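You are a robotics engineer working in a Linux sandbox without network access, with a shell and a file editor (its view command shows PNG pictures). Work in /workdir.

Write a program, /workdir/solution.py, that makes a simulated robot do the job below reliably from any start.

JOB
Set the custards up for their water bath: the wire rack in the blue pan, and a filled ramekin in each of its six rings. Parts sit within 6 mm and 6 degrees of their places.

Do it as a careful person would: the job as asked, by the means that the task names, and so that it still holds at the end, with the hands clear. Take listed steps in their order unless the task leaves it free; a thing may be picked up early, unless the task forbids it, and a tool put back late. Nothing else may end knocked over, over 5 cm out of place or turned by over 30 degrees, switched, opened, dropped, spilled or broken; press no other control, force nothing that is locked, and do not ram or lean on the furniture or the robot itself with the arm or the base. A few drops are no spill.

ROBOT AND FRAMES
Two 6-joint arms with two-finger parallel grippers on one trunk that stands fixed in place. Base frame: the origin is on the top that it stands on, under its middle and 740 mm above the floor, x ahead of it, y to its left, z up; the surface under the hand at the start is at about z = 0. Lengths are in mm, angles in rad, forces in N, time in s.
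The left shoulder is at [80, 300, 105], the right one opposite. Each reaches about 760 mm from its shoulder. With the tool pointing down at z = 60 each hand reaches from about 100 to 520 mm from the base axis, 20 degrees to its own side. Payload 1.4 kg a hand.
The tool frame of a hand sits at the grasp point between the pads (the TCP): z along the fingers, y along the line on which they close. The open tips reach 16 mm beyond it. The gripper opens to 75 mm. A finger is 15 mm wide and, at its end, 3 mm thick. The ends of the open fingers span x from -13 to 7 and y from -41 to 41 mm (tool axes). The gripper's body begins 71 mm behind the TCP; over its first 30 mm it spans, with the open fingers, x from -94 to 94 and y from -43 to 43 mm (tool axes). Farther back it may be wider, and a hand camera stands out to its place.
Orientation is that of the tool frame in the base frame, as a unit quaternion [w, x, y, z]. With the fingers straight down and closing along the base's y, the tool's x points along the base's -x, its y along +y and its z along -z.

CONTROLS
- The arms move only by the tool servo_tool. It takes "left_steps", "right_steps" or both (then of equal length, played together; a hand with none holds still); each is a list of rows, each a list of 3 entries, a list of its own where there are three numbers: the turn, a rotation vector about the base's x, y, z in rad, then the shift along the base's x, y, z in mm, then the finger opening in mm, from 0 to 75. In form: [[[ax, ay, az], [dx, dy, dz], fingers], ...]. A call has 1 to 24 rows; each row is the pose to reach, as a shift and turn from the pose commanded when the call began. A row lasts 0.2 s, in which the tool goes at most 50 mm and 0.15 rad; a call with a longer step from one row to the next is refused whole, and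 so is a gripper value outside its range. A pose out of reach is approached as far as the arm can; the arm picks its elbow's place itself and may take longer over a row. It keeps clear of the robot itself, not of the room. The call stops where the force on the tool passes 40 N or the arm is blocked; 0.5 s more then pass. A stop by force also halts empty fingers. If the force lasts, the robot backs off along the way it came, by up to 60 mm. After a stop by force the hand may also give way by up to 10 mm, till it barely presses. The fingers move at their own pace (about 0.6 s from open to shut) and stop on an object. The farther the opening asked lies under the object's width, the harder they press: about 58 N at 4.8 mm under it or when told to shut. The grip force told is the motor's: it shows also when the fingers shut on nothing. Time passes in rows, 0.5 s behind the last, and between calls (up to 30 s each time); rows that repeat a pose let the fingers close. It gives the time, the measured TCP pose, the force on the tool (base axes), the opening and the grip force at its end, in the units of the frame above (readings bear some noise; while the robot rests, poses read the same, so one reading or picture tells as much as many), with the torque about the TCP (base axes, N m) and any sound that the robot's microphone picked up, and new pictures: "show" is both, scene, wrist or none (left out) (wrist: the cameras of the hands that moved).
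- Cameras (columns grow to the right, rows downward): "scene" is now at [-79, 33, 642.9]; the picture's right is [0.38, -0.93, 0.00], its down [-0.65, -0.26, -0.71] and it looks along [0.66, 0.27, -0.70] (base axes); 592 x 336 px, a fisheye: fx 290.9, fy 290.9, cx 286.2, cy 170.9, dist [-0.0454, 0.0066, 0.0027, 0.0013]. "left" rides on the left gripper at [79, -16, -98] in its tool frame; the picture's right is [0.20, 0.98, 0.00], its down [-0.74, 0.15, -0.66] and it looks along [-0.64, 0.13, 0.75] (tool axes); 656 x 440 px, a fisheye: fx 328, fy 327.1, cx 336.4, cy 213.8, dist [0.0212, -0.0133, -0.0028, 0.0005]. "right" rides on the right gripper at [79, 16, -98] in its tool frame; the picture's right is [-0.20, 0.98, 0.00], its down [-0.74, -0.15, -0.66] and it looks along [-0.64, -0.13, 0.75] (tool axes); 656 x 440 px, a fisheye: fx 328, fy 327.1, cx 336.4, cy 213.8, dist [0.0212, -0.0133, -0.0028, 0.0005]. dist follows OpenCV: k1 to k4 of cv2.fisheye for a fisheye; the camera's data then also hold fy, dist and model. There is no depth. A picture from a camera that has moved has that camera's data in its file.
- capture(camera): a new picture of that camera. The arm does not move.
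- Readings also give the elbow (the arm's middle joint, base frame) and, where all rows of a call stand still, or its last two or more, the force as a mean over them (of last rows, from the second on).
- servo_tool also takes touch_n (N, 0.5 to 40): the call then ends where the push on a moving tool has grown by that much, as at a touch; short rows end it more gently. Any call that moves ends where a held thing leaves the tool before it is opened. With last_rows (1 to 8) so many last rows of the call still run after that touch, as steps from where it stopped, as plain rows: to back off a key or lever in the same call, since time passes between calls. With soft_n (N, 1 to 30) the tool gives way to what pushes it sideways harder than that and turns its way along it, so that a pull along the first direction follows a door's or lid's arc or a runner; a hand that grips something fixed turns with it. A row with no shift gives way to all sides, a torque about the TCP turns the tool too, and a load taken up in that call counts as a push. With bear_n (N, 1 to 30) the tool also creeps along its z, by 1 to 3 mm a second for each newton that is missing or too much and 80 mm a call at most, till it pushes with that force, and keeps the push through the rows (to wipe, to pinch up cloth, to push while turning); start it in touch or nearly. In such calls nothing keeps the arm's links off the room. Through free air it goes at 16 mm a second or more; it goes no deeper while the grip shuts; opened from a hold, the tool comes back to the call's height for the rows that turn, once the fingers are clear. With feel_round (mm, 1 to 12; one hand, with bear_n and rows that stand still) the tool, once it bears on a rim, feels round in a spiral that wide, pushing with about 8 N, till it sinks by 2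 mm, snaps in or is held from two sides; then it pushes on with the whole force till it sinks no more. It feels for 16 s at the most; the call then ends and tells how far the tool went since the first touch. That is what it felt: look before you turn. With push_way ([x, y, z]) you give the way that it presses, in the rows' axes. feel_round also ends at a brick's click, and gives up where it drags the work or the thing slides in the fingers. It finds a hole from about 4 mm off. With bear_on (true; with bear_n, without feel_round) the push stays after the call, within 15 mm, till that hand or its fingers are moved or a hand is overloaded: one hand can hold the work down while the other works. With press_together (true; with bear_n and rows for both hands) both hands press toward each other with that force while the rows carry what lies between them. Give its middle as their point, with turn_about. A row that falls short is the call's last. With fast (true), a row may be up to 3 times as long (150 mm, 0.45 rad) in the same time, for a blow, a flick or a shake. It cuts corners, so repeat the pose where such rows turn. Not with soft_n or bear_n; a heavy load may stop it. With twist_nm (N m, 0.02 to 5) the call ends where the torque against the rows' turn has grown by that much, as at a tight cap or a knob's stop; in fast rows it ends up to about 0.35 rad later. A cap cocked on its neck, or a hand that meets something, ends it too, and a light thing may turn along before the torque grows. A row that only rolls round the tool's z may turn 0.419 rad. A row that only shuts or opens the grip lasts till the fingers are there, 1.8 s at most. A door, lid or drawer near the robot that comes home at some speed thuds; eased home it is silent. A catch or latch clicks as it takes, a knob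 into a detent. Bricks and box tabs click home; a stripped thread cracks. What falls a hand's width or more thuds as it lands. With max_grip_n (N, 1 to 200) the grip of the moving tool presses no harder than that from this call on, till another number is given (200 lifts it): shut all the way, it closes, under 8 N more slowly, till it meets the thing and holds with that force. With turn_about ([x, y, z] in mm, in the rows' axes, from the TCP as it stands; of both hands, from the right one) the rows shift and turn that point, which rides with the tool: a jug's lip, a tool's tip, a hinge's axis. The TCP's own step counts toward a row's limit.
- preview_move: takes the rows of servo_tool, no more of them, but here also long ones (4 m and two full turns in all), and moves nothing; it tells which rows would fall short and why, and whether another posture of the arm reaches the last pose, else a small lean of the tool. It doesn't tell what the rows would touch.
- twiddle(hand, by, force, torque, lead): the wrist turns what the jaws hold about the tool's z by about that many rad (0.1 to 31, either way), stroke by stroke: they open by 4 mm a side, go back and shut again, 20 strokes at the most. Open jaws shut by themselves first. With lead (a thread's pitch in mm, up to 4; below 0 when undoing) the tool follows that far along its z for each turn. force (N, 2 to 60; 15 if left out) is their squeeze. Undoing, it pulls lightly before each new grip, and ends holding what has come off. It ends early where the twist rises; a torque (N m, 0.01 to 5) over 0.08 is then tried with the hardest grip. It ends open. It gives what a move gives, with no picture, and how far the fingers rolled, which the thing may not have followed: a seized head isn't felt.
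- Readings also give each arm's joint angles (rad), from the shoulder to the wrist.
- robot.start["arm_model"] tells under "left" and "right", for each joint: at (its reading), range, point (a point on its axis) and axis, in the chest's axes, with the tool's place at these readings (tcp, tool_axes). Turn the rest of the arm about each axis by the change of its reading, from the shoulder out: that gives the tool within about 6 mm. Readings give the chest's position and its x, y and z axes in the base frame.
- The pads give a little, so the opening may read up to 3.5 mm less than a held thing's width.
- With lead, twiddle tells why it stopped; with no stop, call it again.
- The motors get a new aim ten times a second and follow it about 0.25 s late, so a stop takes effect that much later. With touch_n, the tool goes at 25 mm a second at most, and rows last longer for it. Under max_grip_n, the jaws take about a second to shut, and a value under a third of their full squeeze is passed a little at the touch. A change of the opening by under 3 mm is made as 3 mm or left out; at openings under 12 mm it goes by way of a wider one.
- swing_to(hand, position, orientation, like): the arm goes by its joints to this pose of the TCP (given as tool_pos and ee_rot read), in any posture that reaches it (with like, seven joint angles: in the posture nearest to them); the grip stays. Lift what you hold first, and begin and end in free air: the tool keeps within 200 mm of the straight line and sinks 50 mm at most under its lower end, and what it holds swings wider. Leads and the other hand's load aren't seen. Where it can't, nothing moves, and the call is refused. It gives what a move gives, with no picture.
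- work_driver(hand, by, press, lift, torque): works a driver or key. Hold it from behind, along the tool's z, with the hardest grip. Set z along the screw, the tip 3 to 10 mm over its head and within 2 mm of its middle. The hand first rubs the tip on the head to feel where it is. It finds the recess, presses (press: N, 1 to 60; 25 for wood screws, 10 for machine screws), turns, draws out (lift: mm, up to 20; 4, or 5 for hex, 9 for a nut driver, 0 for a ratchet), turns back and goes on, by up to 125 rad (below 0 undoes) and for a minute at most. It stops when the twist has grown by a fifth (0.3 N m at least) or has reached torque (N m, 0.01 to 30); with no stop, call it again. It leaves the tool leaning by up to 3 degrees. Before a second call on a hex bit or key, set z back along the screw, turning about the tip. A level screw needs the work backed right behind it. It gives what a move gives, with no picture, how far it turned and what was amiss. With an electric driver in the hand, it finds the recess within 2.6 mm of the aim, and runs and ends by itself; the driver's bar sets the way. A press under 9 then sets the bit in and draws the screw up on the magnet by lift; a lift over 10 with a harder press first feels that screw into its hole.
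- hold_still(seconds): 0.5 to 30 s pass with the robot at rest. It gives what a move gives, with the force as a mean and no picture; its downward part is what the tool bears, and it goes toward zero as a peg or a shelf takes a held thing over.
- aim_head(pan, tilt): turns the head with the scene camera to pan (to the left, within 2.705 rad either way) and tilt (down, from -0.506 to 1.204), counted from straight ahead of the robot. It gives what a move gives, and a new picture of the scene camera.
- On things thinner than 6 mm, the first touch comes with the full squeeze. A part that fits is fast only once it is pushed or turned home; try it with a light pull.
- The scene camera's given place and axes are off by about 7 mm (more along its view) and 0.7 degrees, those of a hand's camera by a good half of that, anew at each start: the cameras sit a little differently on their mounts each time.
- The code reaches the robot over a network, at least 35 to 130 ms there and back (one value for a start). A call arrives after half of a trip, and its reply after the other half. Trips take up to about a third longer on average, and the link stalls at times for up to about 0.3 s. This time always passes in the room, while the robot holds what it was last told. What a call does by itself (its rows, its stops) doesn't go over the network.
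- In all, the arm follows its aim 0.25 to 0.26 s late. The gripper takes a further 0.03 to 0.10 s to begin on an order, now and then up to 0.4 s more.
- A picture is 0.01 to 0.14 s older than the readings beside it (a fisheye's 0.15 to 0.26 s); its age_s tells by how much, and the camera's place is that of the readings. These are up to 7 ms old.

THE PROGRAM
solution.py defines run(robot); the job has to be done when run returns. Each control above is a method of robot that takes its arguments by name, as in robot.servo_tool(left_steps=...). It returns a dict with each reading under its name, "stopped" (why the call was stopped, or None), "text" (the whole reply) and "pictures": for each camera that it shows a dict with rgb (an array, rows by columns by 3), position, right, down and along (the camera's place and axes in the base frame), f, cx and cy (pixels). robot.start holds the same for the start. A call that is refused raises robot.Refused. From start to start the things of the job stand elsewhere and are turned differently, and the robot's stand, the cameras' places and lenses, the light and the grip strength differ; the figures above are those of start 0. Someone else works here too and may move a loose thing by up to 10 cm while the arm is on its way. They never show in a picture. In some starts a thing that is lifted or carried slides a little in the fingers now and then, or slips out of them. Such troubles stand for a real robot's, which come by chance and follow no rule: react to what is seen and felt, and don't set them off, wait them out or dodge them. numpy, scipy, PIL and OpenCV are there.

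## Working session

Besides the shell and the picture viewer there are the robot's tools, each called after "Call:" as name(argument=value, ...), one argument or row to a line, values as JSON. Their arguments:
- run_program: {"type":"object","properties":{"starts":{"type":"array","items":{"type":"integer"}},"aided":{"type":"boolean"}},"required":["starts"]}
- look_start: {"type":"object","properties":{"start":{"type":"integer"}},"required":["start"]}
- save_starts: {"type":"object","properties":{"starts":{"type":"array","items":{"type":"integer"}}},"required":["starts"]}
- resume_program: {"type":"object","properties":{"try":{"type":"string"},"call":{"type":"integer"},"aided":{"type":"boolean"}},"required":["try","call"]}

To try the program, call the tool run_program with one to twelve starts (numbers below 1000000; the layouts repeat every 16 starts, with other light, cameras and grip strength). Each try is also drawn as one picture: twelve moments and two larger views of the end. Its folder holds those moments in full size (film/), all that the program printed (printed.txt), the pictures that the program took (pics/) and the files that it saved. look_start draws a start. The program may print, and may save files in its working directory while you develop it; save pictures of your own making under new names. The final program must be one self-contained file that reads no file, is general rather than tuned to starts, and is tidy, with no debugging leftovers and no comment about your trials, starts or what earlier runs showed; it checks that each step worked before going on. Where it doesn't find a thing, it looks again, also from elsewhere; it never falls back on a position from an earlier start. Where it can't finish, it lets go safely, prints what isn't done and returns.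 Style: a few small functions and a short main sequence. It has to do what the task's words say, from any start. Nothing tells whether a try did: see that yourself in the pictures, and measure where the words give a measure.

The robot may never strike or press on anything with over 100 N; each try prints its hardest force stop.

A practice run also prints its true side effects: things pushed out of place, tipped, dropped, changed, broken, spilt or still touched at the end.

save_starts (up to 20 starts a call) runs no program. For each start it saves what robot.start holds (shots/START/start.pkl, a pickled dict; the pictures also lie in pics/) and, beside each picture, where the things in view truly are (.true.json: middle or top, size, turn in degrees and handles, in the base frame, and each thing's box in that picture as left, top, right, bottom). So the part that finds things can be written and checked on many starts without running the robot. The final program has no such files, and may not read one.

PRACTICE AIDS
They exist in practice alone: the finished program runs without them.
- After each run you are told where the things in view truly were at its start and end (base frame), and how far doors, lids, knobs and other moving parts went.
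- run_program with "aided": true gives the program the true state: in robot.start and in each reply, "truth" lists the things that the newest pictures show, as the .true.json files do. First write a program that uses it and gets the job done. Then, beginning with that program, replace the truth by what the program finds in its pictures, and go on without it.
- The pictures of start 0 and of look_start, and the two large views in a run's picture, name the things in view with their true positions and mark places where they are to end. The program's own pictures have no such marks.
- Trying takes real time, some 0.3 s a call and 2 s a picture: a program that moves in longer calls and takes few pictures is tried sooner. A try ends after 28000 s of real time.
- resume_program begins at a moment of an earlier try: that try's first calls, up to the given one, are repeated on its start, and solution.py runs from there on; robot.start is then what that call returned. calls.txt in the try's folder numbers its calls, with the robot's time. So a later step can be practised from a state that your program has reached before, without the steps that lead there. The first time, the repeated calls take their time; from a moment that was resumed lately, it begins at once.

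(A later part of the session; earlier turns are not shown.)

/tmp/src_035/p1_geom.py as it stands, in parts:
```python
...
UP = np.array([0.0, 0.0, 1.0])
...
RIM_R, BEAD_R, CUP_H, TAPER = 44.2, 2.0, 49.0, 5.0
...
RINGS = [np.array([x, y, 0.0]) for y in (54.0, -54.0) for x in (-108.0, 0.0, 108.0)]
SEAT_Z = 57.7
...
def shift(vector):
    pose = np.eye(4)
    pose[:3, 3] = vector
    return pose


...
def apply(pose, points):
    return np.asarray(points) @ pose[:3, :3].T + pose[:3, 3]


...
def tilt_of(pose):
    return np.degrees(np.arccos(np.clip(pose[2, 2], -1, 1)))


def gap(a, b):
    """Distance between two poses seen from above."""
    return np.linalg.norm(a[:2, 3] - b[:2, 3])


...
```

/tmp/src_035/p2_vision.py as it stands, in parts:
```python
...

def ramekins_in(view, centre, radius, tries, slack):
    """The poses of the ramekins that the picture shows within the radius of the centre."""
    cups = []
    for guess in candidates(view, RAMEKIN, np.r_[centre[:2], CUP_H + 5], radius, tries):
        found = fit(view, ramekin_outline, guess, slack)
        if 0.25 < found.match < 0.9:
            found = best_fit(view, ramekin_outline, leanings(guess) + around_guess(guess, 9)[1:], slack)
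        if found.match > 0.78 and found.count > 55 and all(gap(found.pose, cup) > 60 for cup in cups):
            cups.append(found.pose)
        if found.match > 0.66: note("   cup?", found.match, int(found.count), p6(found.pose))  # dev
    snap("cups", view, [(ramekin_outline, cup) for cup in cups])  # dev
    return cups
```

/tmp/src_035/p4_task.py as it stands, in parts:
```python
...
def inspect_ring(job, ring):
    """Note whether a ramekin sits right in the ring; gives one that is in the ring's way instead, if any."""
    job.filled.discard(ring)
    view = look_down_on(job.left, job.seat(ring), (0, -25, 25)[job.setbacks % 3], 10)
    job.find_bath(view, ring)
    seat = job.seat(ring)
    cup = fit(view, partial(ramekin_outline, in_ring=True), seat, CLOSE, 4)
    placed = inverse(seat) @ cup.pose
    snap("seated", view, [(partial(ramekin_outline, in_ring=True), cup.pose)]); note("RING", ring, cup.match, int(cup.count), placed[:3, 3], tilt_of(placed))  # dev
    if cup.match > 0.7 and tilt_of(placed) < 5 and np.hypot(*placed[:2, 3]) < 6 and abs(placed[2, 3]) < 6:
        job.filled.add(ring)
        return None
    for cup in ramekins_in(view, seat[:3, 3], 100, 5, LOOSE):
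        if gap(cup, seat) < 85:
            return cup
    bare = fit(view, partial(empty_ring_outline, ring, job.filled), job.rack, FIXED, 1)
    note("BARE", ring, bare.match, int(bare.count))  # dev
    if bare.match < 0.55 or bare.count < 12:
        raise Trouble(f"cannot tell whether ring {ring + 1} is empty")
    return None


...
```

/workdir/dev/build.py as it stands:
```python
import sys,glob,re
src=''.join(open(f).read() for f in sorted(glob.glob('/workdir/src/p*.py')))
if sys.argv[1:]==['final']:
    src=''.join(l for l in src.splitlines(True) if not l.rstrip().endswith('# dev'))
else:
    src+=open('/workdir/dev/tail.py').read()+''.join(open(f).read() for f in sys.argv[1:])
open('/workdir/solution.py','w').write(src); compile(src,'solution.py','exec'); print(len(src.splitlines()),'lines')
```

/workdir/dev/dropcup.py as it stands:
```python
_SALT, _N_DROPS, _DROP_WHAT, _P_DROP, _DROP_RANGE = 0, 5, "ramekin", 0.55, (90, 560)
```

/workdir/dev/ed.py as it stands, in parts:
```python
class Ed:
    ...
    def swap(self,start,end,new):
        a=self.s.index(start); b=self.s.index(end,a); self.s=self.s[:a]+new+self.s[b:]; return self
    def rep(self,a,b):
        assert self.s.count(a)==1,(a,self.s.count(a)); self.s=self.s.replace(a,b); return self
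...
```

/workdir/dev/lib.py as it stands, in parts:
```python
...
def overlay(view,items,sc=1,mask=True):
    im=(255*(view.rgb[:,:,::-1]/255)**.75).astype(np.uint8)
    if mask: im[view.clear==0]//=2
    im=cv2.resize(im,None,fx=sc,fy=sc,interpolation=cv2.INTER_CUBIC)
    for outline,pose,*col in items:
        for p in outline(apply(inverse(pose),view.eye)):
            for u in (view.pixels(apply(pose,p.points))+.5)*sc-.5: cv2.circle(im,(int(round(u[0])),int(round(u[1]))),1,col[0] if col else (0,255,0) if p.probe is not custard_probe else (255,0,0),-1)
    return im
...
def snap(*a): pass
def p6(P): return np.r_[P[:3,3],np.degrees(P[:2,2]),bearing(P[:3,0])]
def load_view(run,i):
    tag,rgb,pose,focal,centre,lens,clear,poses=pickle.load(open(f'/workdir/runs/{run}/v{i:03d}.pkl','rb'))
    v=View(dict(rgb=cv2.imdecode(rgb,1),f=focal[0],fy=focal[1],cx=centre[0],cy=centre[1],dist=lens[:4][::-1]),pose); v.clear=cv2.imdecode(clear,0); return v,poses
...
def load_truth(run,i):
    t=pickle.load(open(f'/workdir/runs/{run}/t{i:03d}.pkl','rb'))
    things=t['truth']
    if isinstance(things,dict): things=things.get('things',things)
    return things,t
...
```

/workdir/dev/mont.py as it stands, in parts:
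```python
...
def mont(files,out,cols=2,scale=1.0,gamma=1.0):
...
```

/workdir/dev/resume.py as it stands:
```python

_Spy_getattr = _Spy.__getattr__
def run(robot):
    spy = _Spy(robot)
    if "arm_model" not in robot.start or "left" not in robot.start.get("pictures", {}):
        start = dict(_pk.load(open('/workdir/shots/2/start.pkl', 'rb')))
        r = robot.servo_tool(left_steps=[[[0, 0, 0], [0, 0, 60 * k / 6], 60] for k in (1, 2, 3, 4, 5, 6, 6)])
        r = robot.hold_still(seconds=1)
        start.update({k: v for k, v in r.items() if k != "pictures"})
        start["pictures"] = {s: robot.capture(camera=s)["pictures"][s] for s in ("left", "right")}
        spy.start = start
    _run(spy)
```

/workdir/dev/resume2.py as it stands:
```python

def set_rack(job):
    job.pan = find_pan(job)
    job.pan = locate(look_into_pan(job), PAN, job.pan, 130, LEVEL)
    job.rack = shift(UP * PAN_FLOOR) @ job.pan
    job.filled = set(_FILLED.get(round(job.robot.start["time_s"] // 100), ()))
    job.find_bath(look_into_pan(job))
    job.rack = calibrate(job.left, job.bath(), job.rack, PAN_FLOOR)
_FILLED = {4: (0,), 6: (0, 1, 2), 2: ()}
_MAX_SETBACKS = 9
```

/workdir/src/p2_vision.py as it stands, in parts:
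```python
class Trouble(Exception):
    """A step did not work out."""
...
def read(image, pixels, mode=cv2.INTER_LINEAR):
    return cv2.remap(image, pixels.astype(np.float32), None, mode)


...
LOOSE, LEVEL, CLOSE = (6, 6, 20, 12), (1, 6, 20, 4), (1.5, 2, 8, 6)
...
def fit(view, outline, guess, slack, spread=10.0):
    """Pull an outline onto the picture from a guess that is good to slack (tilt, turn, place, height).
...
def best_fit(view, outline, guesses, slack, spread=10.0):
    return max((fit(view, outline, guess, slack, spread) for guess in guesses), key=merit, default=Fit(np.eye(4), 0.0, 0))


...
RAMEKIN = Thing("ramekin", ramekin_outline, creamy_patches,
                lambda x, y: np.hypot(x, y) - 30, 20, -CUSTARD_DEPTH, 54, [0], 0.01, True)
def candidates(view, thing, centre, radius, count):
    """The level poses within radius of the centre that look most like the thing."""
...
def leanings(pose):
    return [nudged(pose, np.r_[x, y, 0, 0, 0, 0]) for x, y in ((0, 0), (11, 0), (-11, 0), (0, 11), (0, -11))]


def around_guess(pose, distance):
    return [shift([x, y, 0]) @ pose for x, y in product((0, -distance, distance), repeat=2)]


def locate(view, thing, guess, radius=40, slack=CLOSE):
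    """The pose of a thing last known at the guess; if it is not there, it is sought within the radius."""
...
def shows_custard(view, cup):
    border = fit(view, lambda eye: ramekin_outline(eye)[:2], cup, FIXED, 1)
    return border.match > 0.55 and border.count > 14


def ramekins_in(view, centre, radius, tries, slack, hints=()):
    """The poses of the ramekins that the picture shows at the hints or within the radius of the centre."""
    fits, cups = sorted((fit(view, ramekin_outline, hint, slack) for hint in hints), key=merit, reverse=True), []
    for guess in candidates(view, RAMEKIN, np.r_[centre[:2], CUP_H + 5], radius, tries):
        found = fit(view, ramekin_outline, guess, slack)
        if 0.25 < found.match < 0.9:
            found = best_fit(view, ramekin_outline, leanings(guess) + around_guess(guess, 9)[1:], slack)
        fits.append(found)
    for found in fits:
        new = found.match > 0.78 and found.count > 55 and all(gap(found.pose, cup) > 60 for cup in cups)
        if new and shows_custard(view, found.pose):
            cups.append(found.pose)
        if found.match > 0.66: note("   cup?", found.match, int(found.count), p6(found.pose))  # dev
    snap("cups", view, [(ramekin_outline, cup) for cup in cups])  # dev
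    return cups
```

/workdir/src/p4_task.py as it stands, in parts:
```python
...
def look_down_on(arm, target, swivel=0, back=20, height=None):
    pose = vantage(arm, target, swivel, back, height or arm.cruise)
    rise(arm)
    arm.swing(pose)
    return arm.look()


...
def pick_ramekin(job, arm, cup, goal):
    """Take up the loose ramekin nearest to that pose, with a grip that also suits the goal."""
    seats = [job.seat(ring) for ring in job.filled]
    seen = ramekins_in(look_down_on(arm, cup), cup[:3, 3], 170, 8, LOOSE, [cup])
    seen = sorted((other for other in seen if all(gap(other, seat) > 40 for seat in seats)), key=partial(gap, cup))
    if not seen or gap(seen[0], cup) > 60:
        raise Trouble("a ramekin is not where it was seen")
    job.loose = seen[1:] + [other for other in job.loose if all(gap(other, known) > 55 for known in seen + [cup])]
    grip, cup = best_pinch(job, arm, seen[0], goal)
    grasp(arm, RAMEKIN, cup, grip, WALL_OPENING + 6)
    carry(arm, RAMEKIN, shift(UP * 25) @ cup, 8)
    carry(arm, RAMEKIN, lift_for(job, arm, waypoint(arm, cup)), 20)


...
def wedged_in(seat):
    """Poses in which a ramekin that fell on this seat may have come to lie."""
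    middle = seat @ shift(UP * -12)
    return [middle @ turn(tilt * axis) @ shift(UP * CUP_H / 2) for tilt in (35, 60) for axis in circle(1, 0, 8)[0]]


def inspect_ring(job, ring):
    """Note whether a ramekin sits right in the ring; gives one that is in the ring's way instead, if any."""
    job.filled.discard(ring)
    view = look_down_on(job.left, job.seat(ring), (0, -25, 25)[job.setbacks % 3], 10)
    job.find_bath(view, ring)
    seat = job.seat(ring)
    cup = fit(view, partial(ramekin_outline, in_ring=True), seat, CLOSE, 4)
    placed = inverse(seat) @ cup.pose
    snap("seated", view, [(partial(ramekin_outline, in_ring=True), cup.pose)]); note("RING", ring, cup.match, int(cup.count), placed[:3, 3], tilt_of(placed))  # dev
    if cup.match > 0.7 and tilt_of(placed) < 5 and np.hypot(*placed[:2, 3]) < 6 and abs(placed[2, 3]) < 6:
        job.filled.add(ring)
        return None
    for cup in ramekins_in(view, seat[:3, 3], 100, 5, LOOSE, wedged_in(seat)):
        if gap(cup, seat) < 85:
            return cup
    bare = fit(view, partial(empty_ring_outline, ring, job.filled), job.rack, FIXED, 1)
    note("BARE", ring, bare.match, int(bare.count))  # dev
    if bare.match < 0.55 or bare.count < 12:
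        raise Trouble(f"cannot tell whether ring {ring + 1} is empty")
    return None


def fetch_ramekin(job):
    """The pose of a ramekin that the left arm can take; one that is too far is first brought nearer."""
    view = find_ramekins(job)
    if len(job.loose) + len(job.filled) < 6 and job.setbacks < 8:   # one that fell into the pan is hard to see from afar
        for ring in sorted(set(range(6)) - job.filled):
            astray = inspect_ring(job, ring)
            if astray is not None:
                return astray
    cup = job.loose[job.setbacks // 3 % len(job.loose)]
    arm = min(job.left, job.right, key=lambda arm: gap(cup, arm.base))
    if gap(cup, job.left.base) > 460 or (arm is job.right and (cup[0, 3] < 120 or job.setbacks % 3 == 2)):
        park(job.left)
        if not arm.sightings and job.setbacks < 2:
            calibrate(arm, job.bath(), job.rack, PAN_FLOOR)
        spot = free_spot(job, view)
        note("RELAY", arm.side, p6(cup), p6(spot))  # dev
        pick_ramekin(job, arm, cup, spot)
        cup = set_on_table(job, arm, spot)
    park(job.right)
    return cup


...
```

View /workdir/pics/a.png

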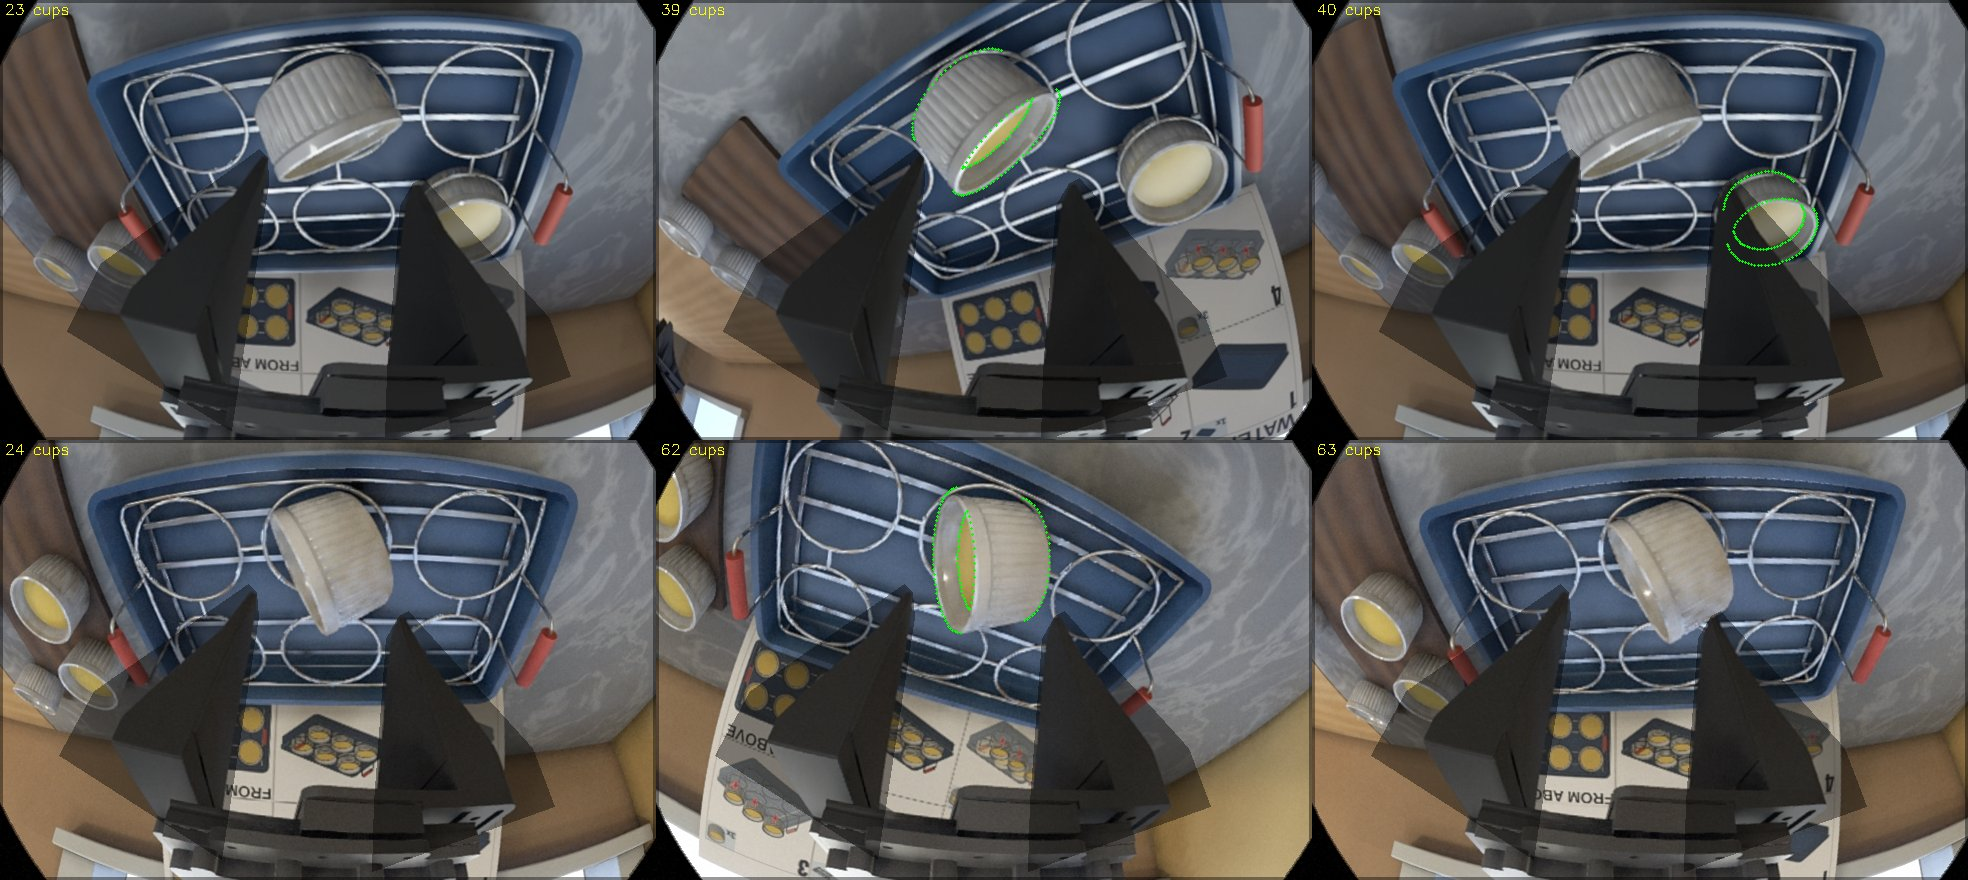

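```bash
cd /workdir && cat > /tmp/e5.py <<'E'
exec(open('/workdir/dev/ed.py').read())
with Ed('p2_vision.py') as e:
    e.swap('def ramekins_in(', '    snap("cups", view,', '''def ramekins_in(view, centre, radius, tries, slack):
    """The poses of the ramekins that the picture shows within the radius of the centre."""
    cups = []
    for guess in candidates(view, RAMEKIN, np.r_[centre[:2], CUP_H + 5], radius, tries):
        found = fit(view, ramekin_outline, guess, slack)
        if 0.25 < found.match < 0.9:
            found = best_fit(view, ramekin_outline, leanings(guess) + around_guess(guess, 9)[1:], slack)
        new = found.match > 0.78 and found.count > 55 and all(gap(found.pose, cup) > 60 for cup in cups)
        if new and shows_custard(view, found.pose):
            cups.append(found.pose)
        if found.match > 0.66: note("   cup?", found.match, int(found.count), p6(found.pose))  # dev
''')
with Ed('p4_task.py') as e:
    e.swap('    seen = ramekins_in(look_down_on(arm, cup)', '    job.loose = seen[1:]', '''    view = look_down_on(arm, cup)
    seen = ramekins_in(view, cup[:3, 3], 170, 8, LOOSE)
    seen = sorted((other for other in seen if all(gap(other, seat) > 40 for seat in seats)), key=partial(gap, cup))
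    if not seen or gap(seen[0], cup) > 60:
        if tilt_of(cup) < 25:
            raise Trouble("a ramekin is not where it was seen")
        seen.insert(0, locate(view, RAMEKIN, cup))   # one that lies askew may hide its custard
''')
    e.rep("100, 5, LOOSE, wedged_in(seat)):","100, 5, LOOSE):")
    e.swap('    if bare.match < 0.55 or bare.count < 12:', 'def fetch_ramekin', '''    if bare.match > 0.55 and bare.count > 12:
        return None
    cup = best_fit(view, ramekin_outline, wedged_in(seat), LOOSE)
    snap("wedged", view, [(ramekin_outline, cup.pose)]); note("WEDGED", cup.match, int(cup.count), p6(cup.pose))  # dev
    if cup.match < 0.7 or cup.count < 50:
        raise Trouble(f"cannot tell whether ring {ring + 1} is empty")
    return cup.pose


''')
E
python3 /tmp/e5.py
cat > dev/t54.py <<'E'
exec(open('/workdir/dev/lib.py').read())
def note(*a): pass
ims=[]
for run in ('039_start115','040_start117','035_start116','035_start115'):
    rack=None; L=open(f'runs/{run}/log.txt').read().split('\n'); n=0
    for k,l in enumerate(L):
        if l.startswith('RING 4'):
            i=int(L[k-1].split()[1]); v,_=load_view(run,i); rack=load_view(run,i-1)[1][0]; th,_=load_truth(run,i)
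            seat=rack@shift(RINGS[4]+UP*SEAT_Z)
            t=min([x for x in th if 'filled' in x['name']],key=lambda x:np.linalg.norm(np.array(x['centre'][:2])-seat[:2,3]))
            f=best_fit(v,ramekin_outline,wedged_in(seat),LOOSE)
            print(run,i,round(f.match,2),int(f.count),apply(f.pose,-UP*24.5)-t['centre'],p6(f.pose)[3:5],round(tilt_of(f.pose)),t['tilt'])
            n+=1
            if n<4: ims.append(overlay(v,[(ramekin_outline,f.pose)]))
mont(ims,'pics/a.png',3,.9)
E
OMP_NUM_THREADS=1 python3 dev/t54.py
```

```text
039_start115 22 0.74 72 [-5.87  1.67 11.49] [33.88 29.25] 51 52
039_start115 38 0.88 101 [-3.    3.13  5.04] [38.21 23.27] 51 52
039_start115 55 0.84 58 [-8.11  0.2  13.86] [34.35 27.14] 50 52
039_start115 71 0.76 73 [-5.91  1.   13.4 ] [34.86 28.31] 52 52
039_start115 87 0.74 83 [-7.15  2.06 14.36] [39.48 20.48] 51 52
039_start115 103 0.78 60 [-0.72 -0.35 -1.58] [36.56 20.43] 47 52
039_start115 119 0.73 69 [-6.    0.98 13.83] [34.67 28.74] 52 52
039_start115 135 0.9 104 [-2.89  2.45  4.09] [38.21 23.23] 51 52
040_start117 23 0.52 59 [ 0.3  -2.33 -1.31] [  6.71 -46.65] 55 66
040_start117 42 0.94 66 [-0.98 -0.52  2.17] [  8.63 -47.43] 57 66
040_start117 61 0.93 107 [-5.15 -2.03  4.97] [ 12.28 -51.61] 68 66
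040_start117 81 0.49 64 [-11.41   2.22   7.94] [12.24 21.96] 26 66
040_start117 100 0.93 65 [-0.82 -0.62  2.19] [  8.71 -47.67] 58 66
040_start117 119 0.93 106 [-4.98 -2.55  5.27] [ 12.16 -51.52] 68 66
040_start117 139 0.53 60 [-0.65 -2.59 -0.53] [  5.57 -46.99] 56 66
040_start117 158 0.93 67 [-0.91 -0.19  2.34] [  9.81 -47.61] 58 66
040_start117 200 0.57 61 [-0.08 -2.82 -0.72] [  7.21 -46.34] 55 66
035_start116 160 0.9 101 [-3.06  1.19  3.37] [30.18 15.53] 36 35
035_start116 163 0.97 113 [-2.01  2.23  1.84] [30.28 15.97] 37 35
035_start116 167 0.87 97 [-8.65  0.77 11.47] [29.25 17.55] 37 35
035_start116 170 0.9 103 [-2.97  2.2   3.6 ] [29.89 16.24] 36 35
035_start116 173 0.98 110 [-1.29  2.33  2.2 ] [30.26 15.18] 36 35
035_start116 177 0.88 98 [-9.08  0.52 11.26] [30.02 16.75] 37 35
035_start116 180 0.89 102 [-2.71  1.52  3.26] [29.88 16.15] 36 35
035_start116 183 0.97 111 [-1.81  2.34  1.95] [30.33 15.14] 36 35
035_start116 187 0.88 99 [-8.6   1.06 11.25] [29.52 17.56] 37 35
035_start116 190 0.91 105 [-2.69  1.61  2.35] [30.1  15.49] 36 35
035_start116 193 0.98 114 [-1.67  2.17  2.38] [30.2  16.01] 37 35
035_start116 197 0.87 98 [-9.06  0.53 12.07] [29.49 17.62] 37 35
035_start115 194 0.9 103 [-2.17 -0.93  1.09] [31.59 15.92] 38 40
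035_start115 197 0.97 108 [-2.53  1.79  3.95] [33.41 15.97] 40 40
035_start115 201 0.91 103 [-1.8  -1.93  0.69] [32.28 14.82] 38 40
035_start115 204 0.92 103 [-2.62 -0.1   0.98] [31.88 15.38] 38 40
035_start115 207 0.95 108 [-2.51  1.45  3.25] [33.49 15.96] 40 40
035_start115 211 0.94 106 [-1.85 -1.44  0.31] [32.13 14.92] 38 40
035_start115 214 0.93 107 [-1.85 -0.01  0.61] [31.68 15.53] 38 40
035_start115 217 0.95 107 [-1.92  0.84  2.92] [33.38 16.48] 41 40
035_start115 221 0.89 100 [-1.96 -1.12  0.72] [32.21 14.84] 38 40
```

View /workdir/pics/a.png

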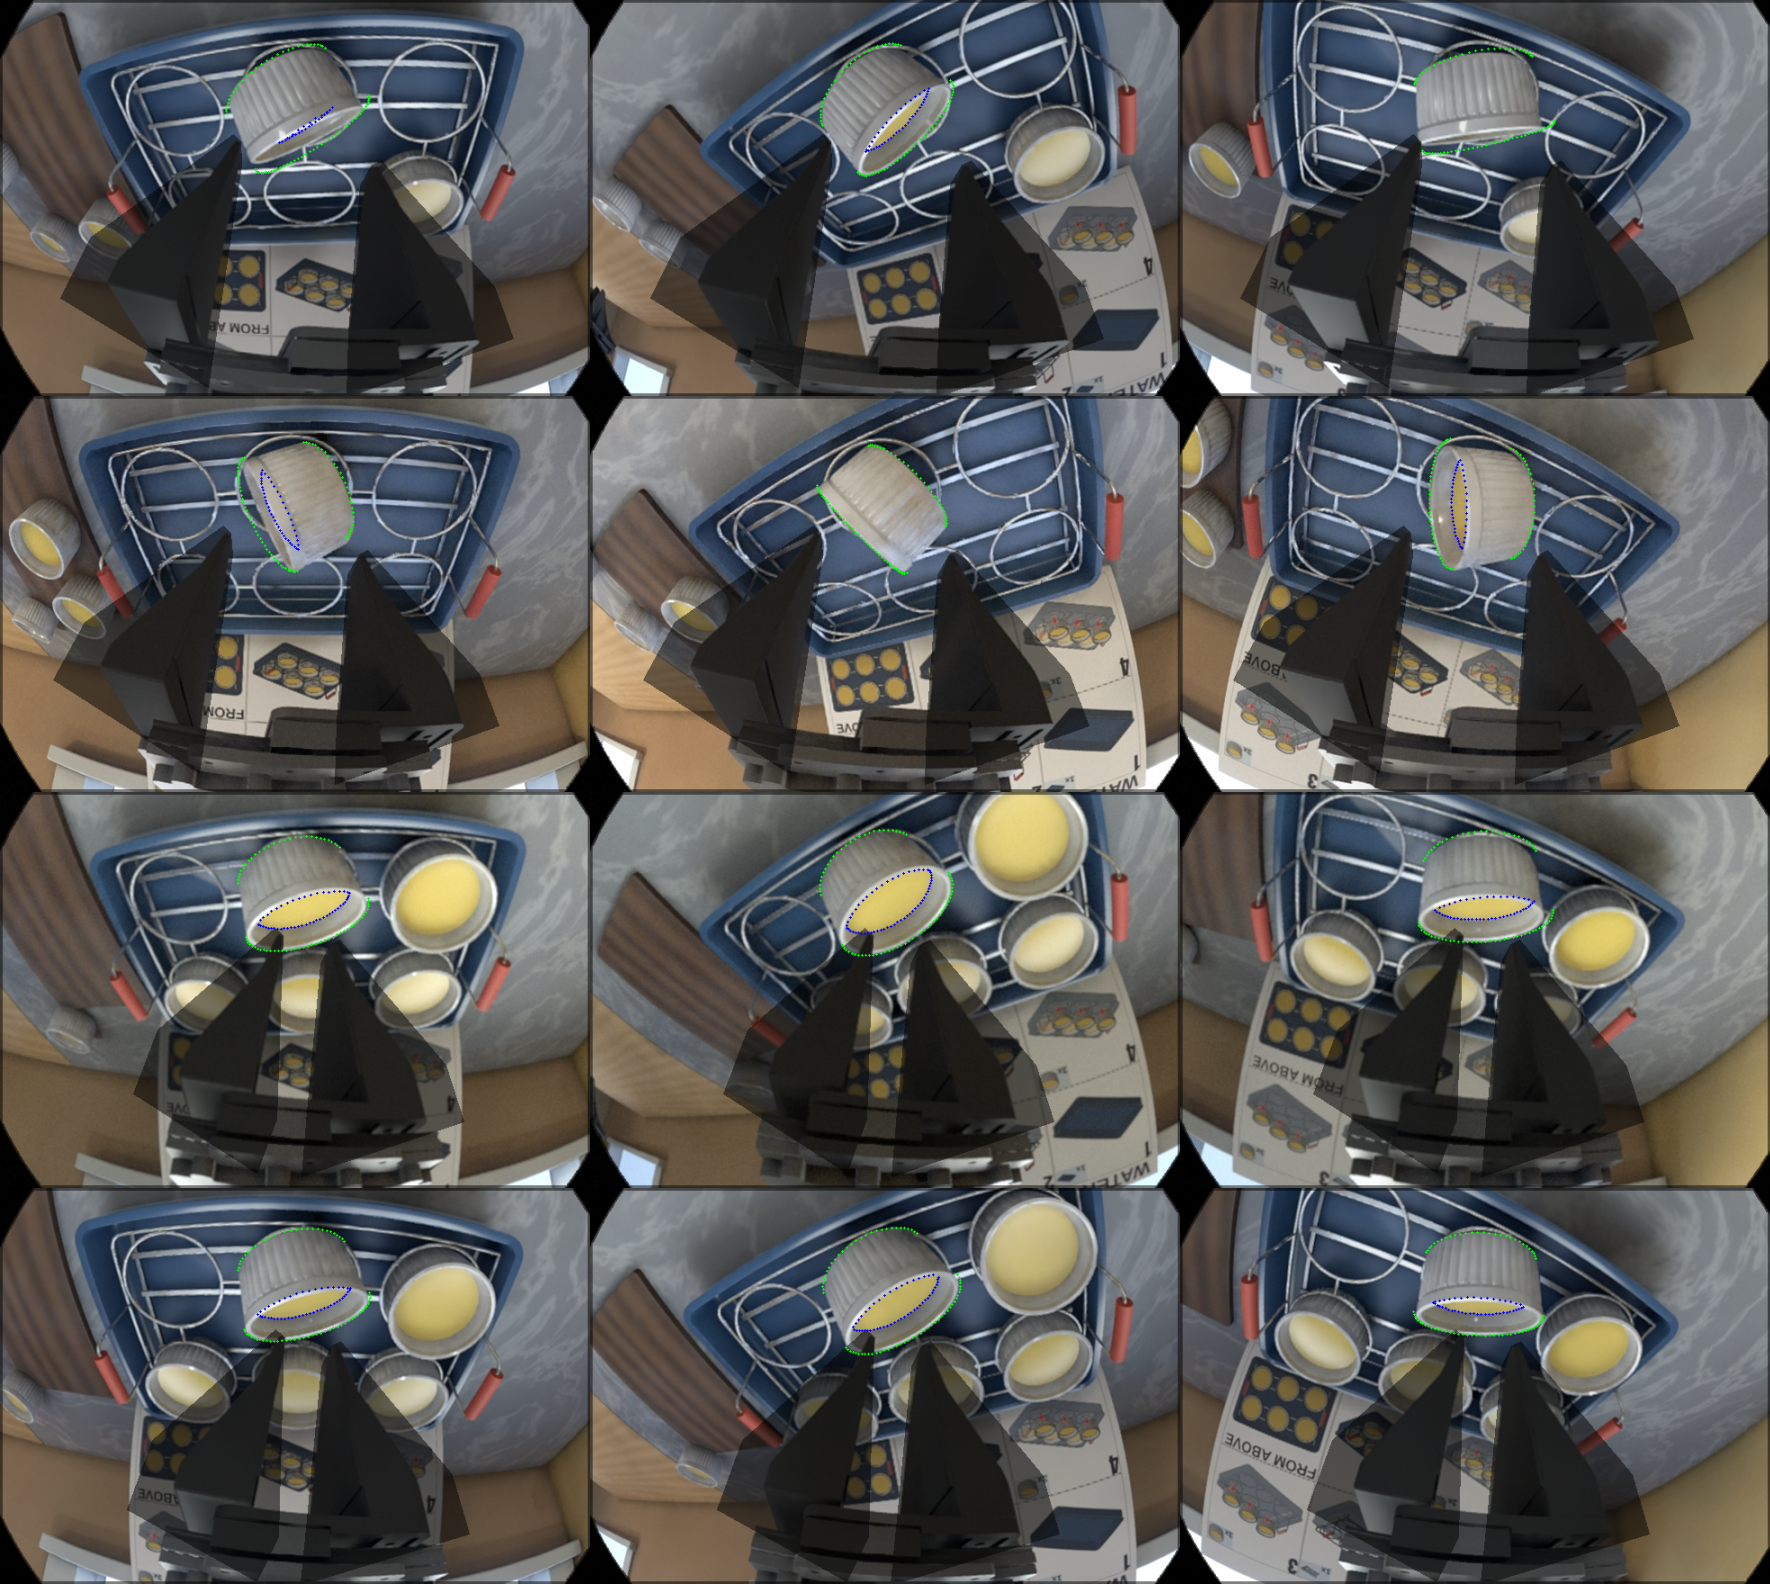

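```bash
cd /workdir && python3 dev/build.py dev/resume.py dev/resume2.py
```

```text
1315 lines
```

Call:
resume_program(
  try="035_start115",
  call=263,
  aided=true,
)

```text
start 115: the program ran to its end; ended at 1113 s after 464 calls; force stops 0; side effects: none; picture: runs/041_start115/film.png
truly, at the start (base frame, mm): enamel pan middle [370.0, 217.0, 25.0], turned -89.0 degrees; wire rack middle [341.0, 539.0, 47.0], turned 5.0 degrees; filled ramekin middle [227.0, -235.0, 30.0], turned -98.0 degrees; filled ramekin middle [338.0, -238.0, 30.0], turned 91.0 degrees; filled ramekin middle [509.0, -221.0, 34.0], turned 65.0 degrees; filled ramekin middle [242.0, -38.0, 34.0], turned -25.0 degrees; filled ramekin middle [360.0, -47.0, 34.0], turned -2.0 degrees; filled ramekin middle [479.0, -55.0, 34.0], turned 21.0 degrees; ramekin board middle [356.0, -106.0, 5.0], turned -94.0 degrees; bath leaflet middle [623.0, 230.0, 133.0], turned -90.0 degrees
truly, at the end (base frame, mm): enamel pan middle [370.0, 217.0, 25.0], turned -89.0 degrees; wire rack middle [372.0, 220.0, 51.0], turned -89.0 degrees; filled ramekin middle [428.0, 111.0, 37.0], turned -45.0 degrees; filled ramekin middle [319.0, 218.0, 37.0], turned 175.0 degrees; filled ramekin middle [321.0, 111.0, 37.0], turned 162.0 degrees; filled ramekin middle [424.0, 328.0, 37.0], turned 44.0 degrees; filled ramekin middle [428.0, 223.0, 37.0], turned 141.0 degrees; filled ramekin middle [317.0, 327.0, 37.0], turned -131.0 degrees; ramekin board middle [356.0, -106.0, 5.0], turned -94.0 degrees
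The rack and all six ramekins are set.
```

Call:
resume_program(
  try="035_start117",
  call=132,
  aided=true,
)

```text
start 117: the program ran to its end; ended at 1093 s after 589 calls; force stops 0; side effects: none; picture: runs/042_start117/film.png
truly, at the start (base frame, mm): enamel pan middle [391.0, 242.0, 25.0], turned -89.0 degrees; wire rack middle [344.0, 550.0, 47.0], turned 1.0 degrees; filled ramekin middle [191.0, -228.0, 30.0], turned -33.0 degrees; filled ramekin middle [354.0, -242.0, 30.0], turned -84.0 degrees; filled ramekin middle [542.0, -225.0, 31.0], turned 31.0 degrees; filled ramekin middle [233.0, -8.0, 34.0], turned -95.0 degrees; filled ramekin middle [371.0, -46.0, 34.0], turned 0.0 degrees; filled ramekin middle [490.0, -50.0, 34.0], turned 23.0 degrees; ramekin board middle [369.0, -105.0, 5.0], turned -92.0 degrees; bath leaflet middle [628.0, 245.0, 133.0], turned -91.0 degrees
truly, at the end (base frame, mm): enamel pan middle [391.0, 242.0, 25.0], turned -89.0 degrees; wire rack middle [395.0, 242.0, 51.0], turned -89.0 degrees; filled ramekin middle [452.0, 134.0, 37.0], turned 15.0 degrees; filled ramekin middle [341.0, 241.0, 37.0], turned 39.0 degrees; filled ramekin middle [343.0, 133.0, 37.0], turned 135.0 degrees; filled ramekin middle [448.0, 352.0, 37.0], turned 27.0 degrees; filled ramekin middle [449.0, 243.0, 37.0], turned 99.0 degrees; filled ramekin middle [339.0, 348.0, 37.0], turned -169.0 degrees; ramekin board middle [369.0, -105.0, 5.0], turned -92.0 degrees
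Setback: cannot tell whether ring 5 is empty
The rack and all six ramekins are set.
```

```bash
cd /workdir && sed -i 's/^_SALT, _N_DROPS.*/_SALT, _N_DROPS, _DROP_WHAT, _P_DROP, _DROP_RANGE = 1, 5, "ramekin", 0.55, (60, 560)/' dev/dropcup.py && python3 dev/build.py dev/drop.py dev/dropcup.py
```

```text
1327 lines
```

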